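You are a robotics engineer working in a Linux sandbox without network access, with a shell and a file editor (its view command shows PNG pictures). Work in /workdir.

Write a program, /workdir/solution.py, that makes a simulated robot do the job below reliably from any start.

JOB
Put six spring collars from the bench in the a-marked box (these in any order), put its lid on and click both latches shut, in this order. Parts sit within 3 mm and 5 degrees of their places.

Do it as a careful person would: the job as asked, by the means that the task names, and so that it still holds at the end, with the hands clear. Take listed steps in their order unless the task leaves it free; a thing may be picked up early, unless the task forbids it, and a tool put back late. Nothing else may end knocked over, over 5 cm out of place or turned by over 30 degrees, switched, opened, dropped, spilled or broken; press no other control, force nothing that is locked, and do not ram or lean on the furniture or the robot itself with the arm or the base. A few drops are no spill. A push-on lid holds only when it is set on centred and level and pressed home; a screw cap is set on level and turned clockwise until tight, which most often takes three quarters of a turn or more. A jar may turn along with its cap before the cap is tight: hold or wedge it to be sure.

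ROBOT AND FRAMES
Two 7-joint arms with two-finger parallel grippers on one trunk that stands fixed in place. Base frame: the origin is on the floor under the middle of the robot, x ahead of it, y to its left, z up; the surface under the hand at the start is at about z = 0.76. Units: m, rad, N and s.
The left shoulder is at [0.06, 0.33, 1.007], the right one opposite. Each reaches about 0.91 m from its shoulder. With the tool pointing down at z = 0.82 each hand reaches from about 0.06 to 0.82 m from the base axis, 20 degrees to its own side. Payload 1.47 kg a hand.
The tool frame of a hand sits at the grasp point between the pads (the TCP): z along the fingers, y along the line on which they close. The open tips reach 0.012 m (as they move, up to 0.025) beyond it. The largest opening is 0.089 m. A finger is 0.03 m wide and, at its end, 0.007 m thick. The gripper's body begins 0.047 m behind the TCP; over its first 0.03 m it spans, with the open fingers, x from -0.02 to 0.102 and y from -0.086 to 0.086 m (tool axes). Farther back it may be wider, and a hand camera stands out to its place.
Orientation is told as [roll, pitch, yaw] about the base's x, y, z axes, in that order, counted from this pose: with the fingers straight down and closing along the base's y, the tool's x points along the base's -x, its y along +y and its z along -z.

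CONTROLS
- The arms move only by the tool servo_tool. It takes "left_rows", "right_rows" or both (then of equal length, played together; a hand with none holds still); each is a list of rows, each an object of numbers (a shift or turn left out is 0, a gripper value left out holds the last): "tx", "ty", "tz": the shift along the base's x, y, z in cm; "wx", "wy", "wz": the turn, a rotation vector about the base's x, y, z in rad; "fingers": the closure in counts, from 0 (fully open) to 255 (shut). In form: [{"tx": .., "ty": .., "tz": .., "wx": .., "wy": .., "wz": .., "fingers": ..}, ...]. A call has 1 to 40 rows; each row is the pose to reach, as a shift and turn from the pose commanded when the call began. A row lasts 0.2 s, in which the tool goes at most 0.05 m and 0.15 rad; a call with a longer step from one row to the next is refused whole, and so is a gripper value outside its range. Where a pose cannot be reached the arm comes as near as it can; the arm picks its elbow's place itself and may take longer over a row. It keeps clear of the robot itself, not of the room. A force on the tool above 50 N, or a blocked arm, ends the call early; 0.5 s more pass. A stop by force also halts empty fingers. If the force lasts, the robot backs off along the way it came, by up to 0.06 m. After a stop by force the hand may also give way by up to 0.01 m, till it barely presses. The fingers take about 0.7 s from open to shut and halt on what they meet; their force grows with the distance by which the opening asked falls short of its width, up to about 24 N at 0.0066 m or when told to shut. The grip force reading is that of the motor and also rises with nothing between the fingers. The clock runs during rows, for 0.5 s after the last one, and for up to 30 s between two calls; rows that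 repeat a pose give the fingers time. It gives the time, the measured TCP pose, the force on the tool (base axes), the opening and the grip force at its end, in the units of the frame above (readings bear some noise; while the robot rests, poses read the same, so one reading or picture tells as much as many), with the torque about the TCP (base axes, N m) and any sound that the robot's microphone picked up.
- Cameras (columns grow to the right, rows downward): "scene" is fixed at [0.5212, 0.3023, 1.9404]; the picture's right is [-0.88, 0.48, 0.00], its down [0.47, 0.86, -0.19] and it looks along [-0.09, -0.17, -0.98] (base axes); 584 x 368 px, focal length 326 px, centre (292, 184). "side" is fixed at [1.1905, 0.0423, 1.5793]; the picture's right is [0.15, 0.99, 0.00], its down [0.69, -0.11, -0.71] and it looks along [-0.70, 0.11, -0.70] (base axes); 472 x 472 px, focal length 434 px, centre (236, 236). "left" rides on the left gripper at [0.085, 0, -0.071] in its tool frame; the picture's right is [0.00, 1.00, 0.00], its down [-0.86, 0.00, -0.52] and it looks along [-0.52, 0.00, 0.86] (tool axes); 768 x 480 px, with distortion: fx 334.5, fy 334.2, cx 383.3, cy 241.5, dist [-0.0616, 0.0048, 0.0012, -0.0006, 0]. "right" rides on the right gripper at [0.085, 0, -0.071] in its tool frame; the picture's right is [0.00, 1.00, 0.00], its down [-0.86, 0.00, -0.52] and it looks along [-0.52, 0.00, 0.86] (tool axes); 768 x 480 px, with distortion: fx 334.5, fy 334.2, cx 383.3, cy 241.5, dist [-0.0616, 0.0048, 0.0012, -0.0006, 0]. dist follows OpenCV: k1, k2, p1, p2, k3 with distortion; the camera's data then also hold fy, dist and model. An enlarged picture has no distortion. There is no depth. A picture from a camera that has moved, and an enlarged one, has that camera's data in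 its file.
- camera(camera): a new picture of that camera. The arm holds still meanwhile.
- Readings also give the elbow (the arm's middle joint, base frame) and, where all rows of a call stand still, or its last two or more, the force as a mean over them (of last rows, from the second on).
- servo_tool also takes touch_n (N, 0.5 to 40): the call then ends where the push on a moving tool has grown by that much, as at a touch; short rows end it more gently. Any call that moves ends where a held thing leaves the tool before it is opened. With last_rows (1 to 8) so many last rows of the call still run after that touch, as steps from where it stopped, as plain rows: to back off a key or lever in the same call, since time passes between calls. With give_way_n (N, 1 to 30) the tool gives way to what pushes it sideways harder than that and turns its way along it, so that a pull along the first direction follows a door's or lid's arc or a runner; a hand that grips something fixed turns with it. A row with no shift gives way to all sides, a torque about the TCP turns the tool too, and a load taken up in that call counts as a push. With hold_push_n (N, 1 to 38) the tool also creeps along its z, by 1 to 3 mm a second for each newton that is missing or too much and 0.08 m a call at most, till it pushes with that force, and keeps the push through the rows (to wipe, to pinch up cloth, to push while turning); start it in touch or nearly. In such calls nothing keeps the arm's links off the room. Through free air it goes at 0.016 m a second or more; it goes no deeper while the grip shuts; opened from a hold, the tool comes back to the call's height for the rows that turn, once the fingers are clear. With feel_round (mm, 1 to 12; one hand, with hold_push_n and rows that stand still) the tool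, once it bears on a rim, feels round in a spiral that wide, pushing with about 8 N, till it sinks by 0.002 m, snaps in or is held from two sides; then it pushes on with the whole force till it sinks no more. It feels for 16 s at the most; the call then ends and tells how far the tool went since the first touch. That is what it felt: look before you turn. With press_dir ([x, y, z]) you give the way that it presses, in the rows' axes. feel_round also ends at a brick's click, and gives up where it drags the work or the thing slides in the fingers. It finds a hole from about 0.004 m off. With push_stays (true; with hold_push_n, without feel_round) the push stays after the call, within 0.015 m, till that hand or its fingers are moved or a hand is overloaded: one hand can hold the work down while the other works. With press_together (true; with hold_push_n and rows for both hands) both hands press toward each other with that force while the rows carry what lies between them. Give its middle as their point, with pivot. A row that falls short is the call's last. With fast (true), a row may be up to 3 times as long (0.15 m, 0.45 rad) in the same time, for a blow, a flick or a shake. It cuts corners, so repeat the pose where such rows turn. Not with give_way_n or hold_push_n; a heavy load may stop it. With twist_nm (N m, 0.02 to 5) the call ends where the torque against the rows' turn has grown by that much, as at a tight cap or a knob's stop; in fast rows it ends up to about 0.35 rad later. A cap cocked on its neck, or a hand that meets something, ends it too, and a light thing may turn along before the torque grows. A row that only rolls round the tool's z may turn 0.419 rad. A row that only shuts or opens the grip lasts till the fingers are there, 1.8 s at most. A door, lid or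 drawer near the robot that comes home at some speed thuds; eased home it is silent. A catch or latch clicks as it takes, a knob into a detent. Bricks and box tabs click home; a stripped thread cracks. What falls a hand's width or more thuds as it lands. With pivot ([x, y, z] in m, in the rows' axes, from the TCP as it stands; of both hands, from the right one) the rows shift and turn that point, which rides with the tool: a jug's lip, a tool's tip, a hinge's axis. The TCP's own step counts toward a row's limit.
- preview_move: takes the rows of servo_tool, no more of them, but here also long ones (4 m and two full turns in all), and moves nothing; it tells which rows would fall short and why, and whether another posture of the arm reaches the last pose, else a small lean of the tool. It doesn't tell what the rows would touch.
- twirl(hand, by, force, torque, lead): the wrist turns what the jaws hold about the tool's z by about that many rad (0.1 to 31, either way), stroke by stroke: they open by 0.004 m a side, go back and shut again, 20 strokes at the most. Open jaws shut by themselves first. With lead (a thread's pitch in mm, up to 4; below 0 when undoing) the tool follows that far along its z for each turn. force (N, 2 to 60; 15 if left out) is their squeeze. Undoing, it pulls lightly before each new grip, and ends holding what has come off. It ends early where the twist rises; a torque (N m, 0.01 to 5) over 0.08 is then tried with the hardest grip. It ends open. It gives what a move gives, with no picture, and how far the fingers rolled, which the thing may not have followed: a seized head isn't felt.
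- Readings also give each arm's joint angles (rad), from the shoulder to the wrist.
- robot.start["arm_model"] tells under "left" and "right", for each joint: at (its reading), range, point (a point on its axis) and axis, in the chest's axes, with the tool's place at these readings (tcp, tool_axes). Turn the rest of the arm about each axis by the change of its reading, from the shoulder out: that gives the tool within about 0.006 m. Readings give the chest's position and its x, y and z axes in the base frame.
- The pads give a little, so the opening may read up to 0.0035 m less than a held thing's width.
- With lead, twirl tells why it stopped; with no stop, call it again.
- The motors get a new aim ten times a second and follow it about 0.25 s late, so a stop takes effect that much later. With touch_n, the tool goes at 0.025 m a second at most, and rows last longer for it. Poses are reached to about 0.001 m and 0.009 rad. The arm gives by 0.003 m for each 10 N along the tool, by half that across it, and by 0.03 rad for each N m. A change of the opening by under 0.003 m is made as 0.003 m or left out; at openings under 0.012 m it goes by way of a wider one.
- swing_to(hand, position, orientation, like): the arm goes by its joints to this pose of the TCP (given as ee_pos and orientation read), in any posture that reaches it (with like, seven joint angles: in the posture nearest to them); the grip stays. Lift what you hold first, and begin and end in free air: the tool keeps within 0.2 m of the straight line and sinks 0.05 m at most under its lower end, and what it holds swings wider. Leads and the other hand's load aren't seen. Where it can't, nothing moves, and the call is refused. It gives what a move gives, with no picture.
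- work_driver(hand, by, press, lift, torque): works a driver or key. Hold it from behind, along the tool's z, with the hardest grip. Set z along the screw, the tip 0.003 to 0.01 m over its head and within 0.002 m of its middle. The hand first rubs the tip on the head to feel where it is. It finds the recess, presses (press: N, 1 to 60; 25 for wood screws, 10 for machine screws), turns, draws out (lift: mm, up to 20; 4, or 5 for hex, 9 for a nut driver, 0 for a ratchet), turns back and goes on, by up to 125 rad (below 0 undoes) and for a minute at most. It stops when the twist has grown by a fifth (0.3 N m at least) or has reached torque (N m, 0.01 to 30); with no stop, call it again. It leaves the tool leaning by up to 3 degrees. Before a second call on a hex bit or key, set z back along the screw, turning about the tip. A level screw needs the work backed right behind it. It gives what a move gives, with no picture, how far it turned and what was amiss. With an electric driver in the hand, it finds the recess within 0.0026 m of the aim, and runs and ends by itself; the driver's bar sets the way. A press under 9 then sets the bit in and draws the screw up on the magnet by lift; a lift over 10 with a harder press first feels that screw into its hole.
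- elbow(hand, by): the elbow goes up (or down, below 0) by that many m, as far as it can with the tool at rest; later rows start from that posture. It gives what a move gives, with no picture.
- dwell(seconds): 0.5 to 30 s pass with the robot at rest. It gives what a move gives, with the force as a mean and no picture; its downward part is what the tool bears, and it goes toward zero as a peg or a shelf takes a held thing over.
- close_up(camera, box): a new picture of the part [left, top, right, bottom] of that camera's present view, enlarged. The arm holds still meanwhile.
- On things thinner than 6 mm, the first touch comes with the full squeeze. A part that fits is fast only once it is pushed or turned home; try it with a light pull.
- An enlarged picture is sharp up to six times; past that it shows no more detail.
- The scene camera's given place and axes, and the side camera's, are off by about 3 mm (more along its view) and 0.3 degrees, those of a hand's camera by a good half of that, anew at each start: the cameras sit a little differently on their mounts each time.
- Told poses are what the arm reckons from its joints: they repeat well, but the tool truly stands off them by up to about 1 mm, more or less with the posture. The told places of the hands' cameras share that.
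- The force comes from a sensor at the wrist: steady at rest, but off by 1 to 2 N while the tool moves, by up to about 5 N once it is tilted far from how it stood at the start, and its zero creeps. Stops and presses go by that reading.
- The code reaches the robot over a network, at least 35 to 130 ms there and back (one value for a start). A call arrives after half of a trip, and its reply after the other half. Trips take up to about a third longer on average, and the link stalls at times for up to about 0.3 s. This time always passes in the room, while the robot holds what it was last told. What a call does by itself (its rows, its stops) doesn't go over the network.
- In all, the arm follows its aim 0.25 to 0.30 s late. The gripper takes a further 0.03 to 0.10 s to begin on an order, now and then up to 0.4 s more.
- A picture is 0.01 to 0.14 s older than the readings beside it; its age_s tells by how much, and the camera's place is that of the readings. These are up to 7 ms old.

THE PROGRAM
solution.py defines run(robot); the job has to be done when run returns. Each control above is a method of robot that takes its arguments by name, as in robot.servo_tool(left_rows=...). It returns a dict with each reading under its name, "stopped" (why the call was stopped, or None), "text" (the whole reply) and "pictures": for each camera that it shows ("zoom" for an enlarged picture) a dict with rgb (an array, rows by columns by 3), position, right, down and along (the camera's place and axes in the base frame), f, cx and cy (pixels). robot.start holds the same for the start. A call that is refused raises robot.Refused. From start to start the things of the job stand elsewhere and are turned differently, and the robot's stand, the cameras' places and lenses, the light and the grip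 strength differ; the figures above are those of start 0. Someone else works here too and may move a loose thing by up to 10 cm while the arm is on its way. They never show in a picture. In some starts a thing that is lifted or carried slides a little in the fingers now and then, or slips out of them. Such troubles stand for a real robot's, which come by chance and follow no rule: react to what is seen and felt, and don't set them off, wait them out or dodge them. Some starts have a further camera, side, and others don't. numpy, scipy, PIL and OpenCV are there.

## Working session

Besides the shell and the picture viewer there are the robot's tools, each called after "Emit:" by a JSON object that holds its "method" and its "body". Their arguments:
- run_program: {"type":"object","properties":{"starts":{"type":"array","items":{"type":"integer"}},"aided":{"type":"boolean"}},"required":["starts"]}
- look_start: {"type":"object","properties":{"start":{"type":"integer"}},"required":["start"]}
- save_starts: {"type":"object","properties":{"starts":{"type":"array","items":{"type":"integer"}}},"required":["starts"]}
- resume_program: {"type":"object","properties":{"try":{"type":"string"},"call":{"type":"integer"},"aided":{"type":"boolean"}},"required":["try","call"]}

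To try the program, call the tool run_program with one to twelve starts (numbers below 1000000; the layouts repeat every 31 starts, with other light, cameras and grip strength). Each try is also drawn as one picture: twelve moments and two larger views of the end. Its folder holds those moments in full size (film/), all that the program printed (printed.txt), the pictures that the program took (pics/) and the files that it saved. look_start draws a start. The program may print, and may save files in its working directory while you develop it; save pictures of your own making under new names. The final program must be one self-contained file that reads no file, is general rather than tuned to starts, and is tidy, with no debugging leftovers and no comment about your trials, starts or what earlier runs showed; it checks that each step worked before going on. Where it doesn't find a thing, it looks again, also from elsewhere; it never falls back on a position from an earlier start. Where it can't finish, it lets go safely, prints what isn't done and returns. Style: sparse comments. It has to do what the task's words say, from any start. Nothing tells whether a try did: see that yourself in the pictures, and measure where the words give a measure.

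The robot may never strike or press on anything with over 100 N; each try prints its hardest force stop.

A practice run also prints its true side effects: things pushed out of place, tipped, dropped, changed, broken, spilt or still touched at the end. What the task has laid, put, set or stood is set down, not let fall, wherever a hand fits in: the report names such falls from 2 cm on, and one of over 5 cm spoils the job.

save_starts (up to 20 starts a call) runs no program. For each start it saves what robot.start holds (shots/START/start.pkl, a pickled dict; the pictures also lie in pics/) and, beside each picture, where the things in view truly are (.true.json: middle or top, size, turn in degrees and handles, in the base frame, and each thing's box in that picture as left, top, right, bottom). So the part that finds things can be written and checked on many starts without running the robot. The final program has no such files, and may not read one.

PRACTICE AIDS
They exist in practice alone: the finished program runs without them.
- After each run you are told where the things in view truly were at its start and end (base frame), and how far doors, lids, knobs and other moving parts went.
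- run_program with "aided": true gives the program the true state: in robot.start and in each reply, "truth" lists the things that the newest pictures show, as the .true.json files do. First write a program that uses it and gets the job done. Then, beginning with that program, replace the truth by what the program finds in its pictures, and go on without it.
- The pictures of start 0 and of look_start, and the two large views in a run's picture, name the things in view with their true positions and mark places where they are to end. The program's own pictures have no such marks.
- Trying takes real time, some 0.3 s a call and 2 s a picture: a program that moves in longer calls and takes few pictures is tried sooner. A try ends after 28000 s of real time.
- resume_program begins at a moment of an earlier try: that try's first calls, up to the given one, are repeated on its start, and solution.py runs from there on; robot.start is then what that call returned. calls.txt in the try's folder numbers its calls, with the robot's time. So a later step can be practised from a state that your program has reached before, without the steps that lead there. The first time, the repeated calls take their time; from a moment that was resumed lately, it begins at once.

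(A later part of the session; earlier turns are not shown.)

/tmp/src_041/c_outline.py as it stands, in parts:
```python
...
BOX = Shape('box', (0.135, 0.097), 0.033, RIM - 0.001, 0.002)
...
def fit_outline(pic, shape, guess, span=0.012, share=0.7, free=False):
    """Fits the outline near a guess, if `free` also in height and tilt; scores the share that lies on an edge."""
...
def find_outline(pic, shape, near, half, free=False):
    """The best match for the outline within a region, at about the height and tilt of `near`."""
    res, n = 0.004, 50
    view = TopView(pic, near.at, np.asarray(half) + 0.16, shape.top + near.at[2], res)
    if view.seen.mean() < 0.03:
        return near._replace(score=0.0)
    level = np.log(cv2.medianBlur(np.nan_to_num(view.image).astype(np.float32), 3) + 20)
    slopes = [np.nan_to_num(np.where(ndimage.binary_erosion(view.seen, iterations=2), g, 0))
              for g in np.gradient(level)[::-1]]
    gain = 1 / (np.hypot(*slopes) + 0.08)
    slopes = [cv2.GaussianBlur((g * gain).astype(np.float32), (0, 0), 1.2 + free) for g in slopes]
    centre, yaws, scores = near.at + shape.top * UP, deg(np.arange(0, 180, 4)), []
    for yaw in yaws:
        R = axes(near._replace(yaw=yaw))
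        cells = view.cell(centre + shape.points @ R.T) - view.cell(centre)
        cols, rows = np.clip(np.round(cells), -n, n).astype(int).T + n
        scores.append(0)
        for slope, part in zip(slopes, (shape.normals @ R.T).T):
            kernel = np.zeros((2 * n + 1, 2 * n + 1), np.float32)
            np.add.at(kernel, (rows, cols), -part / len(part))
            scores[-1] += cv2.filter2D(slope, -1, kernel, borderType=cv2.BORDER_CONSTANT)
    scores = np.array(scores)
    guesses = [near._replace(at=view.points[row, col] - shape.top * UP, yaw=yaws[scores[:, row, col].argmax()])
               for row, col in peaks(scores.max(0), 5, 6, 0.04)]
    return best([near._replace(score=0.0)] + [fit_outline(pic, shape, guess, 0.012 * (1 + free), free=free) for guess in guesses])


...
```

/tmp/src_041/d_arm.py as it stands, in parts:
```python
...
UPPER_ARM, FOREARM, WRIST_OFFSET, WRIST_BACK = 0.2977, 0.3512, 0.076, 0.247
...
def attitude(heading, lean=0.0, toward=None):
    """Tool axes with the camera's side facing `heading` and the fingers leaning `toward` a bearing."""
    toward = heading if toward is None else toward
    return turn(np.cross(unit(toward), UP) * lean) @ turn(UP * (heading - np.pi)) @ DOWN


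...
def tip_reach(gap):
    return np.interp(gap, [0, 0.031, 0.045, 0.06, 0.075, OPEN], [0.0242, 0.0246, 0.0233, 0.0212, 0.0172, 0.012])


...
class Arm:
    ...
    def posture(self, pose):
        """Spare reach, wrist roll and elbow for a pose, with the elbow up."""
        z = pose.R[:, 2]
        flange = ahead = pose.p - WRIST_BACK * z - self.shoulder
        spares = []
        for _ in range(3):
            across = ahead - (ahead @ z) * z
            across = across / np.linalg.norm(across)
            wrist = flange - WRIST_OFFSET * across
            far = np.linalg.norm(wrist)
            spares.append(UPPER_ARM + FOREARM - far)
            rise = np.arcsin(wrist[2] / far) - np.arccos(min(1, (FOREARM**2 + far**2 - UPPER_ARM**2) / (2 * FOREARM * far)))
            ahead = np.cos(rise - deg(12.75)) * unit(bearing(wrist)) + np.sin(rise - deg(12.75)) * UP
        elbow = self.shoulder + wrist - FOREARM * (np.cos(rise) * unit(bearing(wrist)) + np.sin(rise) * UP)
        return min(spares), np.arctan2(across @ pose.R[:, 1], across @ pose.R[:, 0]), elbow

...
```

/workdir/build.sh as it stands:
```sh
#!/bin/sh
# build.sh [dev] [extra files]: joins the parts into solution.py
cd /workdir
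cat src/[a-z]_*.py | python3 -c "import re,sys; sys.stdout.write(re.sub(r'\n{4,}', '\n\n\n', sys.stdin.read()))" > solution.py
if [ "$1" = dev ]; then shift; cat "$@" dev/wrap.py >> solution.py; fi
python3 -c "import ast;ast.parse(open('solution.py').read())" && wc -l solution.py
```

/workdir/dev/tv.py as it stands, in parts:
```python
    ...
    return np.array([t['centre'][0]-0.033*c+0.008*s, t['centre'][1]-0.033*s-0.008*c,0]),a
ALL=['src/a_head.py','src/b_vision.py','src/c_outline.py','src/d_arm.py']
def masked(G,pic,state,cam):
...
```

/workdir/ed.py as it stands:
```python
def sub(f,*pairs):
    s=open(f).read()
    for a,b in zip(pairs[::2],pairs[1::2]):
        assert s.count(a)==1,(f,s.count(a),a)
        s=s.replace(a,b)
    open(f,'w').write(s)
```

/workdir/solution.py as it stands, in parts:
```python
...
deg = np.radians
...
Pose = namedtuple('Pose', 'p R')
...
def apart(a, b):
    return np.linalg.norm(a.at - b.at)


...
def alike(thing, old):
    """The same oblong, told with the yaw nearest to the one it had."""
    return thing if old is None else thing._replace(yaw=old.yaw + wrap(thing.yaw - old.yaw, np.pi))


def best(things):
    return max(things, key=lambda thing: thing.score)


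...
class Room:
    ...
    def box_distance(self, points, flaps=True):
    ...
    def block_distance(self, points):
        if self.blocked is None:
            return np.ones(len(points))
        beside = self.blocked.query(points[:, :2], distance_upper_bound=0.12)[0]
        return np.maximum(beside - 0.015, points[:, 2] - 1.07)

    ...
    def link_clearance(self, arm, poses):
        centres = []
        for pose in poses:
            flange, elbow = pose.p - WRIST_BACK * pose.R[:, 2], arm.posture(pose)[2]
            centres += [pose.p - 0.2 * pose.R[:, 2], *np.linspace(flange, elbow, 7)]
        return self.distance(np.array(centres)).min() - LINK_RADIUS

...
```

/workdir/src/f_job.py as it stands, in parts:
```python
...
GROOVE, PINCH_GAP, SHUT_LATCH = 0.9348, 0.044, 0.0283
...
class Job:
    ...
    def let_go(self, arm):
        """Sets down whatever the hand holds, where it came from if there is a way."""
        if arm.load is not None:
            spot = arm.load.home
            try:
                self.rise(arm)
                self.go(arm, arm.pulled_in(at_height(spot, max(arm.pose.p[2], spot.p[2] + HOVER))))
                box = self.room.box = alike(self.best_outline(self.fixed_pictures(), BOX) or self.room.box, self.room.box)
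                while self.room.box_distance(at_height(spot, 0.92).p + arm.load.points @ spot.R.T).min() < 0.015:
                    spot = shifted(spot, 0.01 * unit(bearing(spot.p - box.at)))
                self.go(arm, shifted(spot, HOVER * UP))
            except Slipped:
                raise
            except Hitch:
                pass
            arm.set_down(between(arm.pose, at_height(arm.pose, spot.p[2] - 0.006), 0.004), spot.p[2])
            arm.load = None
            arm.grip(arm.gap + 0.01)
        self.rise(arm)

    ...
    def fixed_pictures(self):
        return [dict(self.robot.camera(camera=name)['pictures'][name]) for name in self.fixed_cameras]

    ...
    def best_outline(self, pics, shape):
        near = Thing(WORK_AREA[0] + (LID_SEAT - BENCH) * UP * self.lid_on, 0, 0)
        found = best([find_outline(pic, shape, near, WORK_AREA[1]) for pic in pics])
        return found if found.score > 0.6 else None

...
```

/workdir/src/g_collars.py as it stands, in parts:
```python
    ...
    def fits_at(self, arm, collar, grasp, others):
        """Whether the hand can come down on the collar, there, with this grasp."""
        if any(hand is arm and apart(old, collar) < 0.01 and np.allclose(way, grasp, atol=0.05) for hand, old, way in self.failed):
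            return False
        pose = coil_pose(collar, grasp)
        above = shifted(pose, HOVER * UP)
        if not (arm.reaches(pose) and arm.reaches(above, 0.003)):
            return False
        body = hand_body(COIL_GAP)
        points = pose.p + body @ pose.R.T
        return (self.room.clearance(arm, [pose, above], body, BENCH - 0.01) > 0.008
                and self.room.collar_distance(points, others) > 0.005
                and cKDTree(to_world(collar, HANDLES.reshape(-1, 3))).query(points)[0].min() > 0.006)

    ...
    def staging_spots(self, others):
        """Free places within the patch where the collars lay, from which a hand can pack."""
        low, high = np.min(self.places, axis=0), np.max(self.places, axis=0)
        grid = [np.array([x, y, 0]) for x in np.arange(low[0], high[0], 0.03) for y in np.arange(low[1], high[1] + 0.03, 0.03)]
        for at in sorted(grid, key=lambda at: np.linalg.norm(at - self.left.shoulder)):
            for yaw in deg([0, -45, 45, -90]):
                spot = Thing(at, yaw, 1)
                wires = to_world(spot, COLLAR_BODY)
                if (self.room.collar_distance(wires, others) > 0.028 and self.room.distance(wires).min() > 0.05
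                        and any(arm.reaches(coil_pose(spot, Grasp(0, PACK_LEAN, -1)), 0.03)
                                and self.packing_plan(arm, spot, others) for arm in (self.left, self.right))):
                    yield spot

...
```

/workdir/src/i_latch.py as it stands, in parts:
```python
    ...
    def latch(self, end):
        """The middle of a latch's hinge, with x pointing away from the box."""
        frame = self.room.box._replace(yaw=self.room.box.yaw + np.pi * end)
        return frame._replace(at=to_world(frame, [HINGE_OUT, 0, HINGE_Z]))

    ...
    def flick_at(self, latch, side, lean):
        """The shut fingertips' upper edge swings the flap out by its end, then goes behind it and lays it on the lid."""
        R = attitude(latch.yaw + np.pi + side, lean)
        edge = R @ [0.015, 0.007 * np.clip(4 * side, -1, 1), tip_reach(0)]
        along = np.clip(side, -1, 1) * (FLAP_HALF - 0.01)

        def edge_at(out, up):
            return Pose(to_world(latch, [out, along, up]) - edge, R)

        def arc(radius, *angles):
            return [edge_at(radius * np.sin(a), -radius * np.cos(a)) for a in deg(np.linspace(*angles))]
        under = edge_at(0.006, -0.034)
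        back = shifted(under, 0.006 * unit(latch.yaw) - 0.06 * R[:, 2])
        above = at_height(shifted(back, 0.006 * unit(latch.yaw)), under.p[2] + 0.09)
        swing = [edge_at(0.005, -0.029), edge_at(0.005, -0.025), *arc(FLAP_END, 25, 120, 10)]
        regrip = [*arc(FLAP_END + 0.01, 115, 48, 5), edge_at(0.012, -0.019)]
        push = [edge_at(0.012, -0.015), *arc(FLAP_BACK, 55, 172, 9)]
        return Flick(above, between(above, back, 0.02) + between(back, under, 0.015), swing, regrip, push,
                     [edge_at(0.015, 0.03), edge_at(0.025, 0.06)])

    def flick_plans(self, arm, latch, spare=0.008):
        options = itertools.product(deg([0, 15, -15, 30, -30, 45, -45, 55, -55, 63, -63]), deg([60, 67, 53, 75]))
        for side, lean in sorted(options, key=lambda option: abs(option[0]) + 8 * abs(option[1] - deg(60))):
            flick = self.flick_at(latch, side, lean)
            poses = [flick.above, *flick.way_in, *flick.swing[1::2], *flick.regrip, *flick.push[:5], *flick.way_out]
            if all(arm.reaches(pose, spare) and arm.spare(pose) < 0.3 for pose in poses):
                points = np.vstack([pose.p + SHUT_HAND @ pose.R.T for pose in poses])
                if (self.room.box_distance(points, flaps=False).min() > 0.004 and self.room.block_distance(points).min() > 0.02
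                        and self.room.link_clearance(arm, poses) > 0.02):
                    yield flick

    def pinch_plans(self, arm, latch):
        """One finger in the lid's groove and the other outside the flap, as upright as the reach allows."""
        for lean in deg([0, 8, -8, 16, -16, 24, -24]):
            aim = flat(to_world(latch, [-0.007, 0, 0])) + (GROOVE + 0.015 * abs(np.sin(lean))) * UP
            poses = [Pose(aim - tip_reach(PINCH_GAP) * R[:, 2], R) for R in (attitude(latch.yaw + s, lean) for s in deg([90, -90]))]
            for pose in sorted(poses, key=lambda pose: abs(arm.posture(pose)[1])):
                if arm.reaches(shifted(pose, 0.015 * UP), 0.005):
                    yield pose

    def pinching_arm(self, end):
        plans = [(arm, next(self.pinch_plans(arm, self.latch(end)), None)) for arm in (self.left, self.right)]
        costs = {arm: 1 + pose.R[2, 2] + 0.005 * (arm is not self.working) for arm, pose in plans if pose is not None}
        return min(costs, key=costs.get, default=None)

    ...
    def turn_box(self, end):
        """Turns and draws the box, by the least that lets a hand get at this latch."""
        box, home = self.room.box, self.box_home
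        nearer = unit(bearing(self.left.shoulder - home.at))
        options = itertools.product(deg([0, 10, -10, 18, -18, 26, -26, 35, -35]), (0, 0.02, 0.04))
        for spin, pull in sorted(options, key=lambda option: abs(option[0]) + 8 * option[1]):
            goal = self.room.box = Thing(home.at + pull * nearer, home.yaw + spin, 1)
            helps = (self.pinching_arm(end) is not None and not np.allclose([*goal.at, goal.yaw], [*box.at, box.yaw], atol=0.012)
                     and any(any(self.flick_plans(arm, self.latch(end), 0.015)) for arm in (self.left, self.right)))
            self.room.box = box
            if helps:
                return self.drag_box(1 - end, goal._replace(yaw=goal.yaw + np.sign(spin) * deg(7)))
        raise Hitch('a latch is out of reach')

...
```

```bash
cd /workdir && python - <<'E'
from ed import sub
sub('src/c_outline.py', """    return best([near._replace(score=0.0)] + [fit_outline(pic, shape, guess, 0.012 * (1 + free), free=free) for guess in guesses])
""", """    fits = [fit_outline(pic, shape, guess, 0.012 * (1 + free), free=free) for guess in guesses]
    return best([near._replace(score=0.0), *fits])
""")
sub('src/d_arm.py', """            rise = np.arcsin(wrist[2] / far) - np.arccos(min(1, (FOREARM**2 + far**2 - UPPER_ARM**2) / (2 * FOREARM * far)))
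""", """            bend = np.arccos(min(1, (FOREARM**2 + far**2 - UPPER_ARM**2) / (2 * FOREARM * far)))
            rise = np.arcsin(wrist[2] / far) - bend
""")
sub('src/f_job.py', """                box = self.room.box = alike(self.best_outline(self.fixed_pictures(), BOX) or self.room.box, self.room.box)
""", """                seen = self.best_outline(self.fixed_pictures(), BOX)
                box = self.room.box = alike(seen or self.room.box, self.room.box)
""")
sub('src/g_collars.py', """        if any(hand is arm and apart(old, collar) < 0.01 and np.allclose(way, grasp, atol=0.05) for hand, old, way in self.failed):
""", """        if any(hand is arm and apart(old, collar) < 0.01 and np.allclose(way, grasp, atol=0.05)
               for hand, old, way in self.failed):
""", """        grid = [np.array([x, y, 0]) for x in np.arange(low[0], high[0], 0.03) for y in np.arange(low[1], high[1] + 0.03, 0.03)]
""", """        grid = [np.array([x, y, 0]) for x in np.arange(low[0], high[0], 0.03)
                for y in np.arange(low[1], high[1] + 0.03, 0.03)]
""")
sub('src/i_latch.py', '''"""The shut fingertips' upper edge swings the flap out by its end, then goes behind it and lays it on the lid."""''',
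'''"""The edge of the shut fingertips swings the flap out by its end, then gets behind it and lays it over."""''',
"""                if (self.room.box_distance(points, flaps=False).min() > 0.004 and self.room.block_distance(points).min() > 0.02
                        and self.room.link_clearance(arm, poses) > 0.02):
""", """                if (self.room.box_distance(points, flaps=False).min() > 0.004
                        and self.room.block_distance(points).min() > 0.02
                        and self.room.link_clearance(arm, poses) > 0.02):
""", """            poses = [Pose(aim - tip_reach(PINCH_GAP) * R[:, 2], R) for R in (attitude(latch.yaw + s, lean) for s in deg([90, -90]))]
""", """            attitudes = [attitude(latch.yaw + side, lean) for side in deg([90, -90])]
            poses = [Pose(aim - tip_reach(PINCH_GAP) * R[:, 2], R) for R in attitudes]
""", """            helps = (self.pinching_arm(end) is not None and not np.allclose([*goal.at, goal.yaw], [*box.at, box.yaw], atol=0.012)
""", """            helps = (not np.allclose([*goal.at, goal.yaw], [*box.at, box.yaw], atol=0.012)
                     and self.pinching_arm(end) is not None
""")
E
./build.sh; awk 'length>120' solution.py | wc -l; sed -n '/def flick(self/,/def turn_box/p' solution.py
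```

```text
1417 solution.py
0
    def flick(self, end):
        """Swings the flap up; False if neither hand gets at it."""
        for arm in (self.left, self.right):
            if any(self.flick_plans(arm, self.latch(end))):
                self.measure_covered_box(arm)
                for flick in self.flick_plans(arm, self.latch(end)):
                    way = self.way(arm, flick.above, 0, then=flick.way_in + flick.swing[::3] + flick.regrip)
                    if way is not None:
                        arm.follow(way, 0)
                        self.confirm_covered_box(arm)
                        arm.follow(flick.way_in + flick.way_in[-1:])
                        arm.clicked = False
                        for stroke in (flick.swing, flick.regrip, flick.push):
                            arm.follow(stroke, touch_n=10)
                        arm.follow(flick.way_out)
                        self.latched[end] |= arm.clicked
                        return True
        return False

    def pinch(self, arm, end, pose):
        self.go(arm, arm.pulled_in(shifted(pose, 0.035 * UP), 0.002), PINCH_GAP)
        self.confirm_covered_box(arm)
        arm.follow([shifted(pose, 0.015 * UP)] * 2)
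        felt = arm.touch(shifted(pose, -0.005 * UP), 3)
        if not felt or arm.pose.p[2] > pose.p[2] + 0.006:
            raise Hitch('the fingers did not find the groove in the lid')
        arm.clicked = False
        for force in (10, 15, 20):
            if force > 10:
                arm.grip(arm.gap + 0.008)
            arm.press(force)
            arm.grip(0)
            if arm.clicked or arm.gap < SHUT_LATCH:
                break

    def unpinch(self, arm, end):
        arm.grip(max(arm.gap, 0.026) + 0.008)
        self.rise(arm)
        self.latched[end] |= arm.clicked

    def turn_box(self, end):
```

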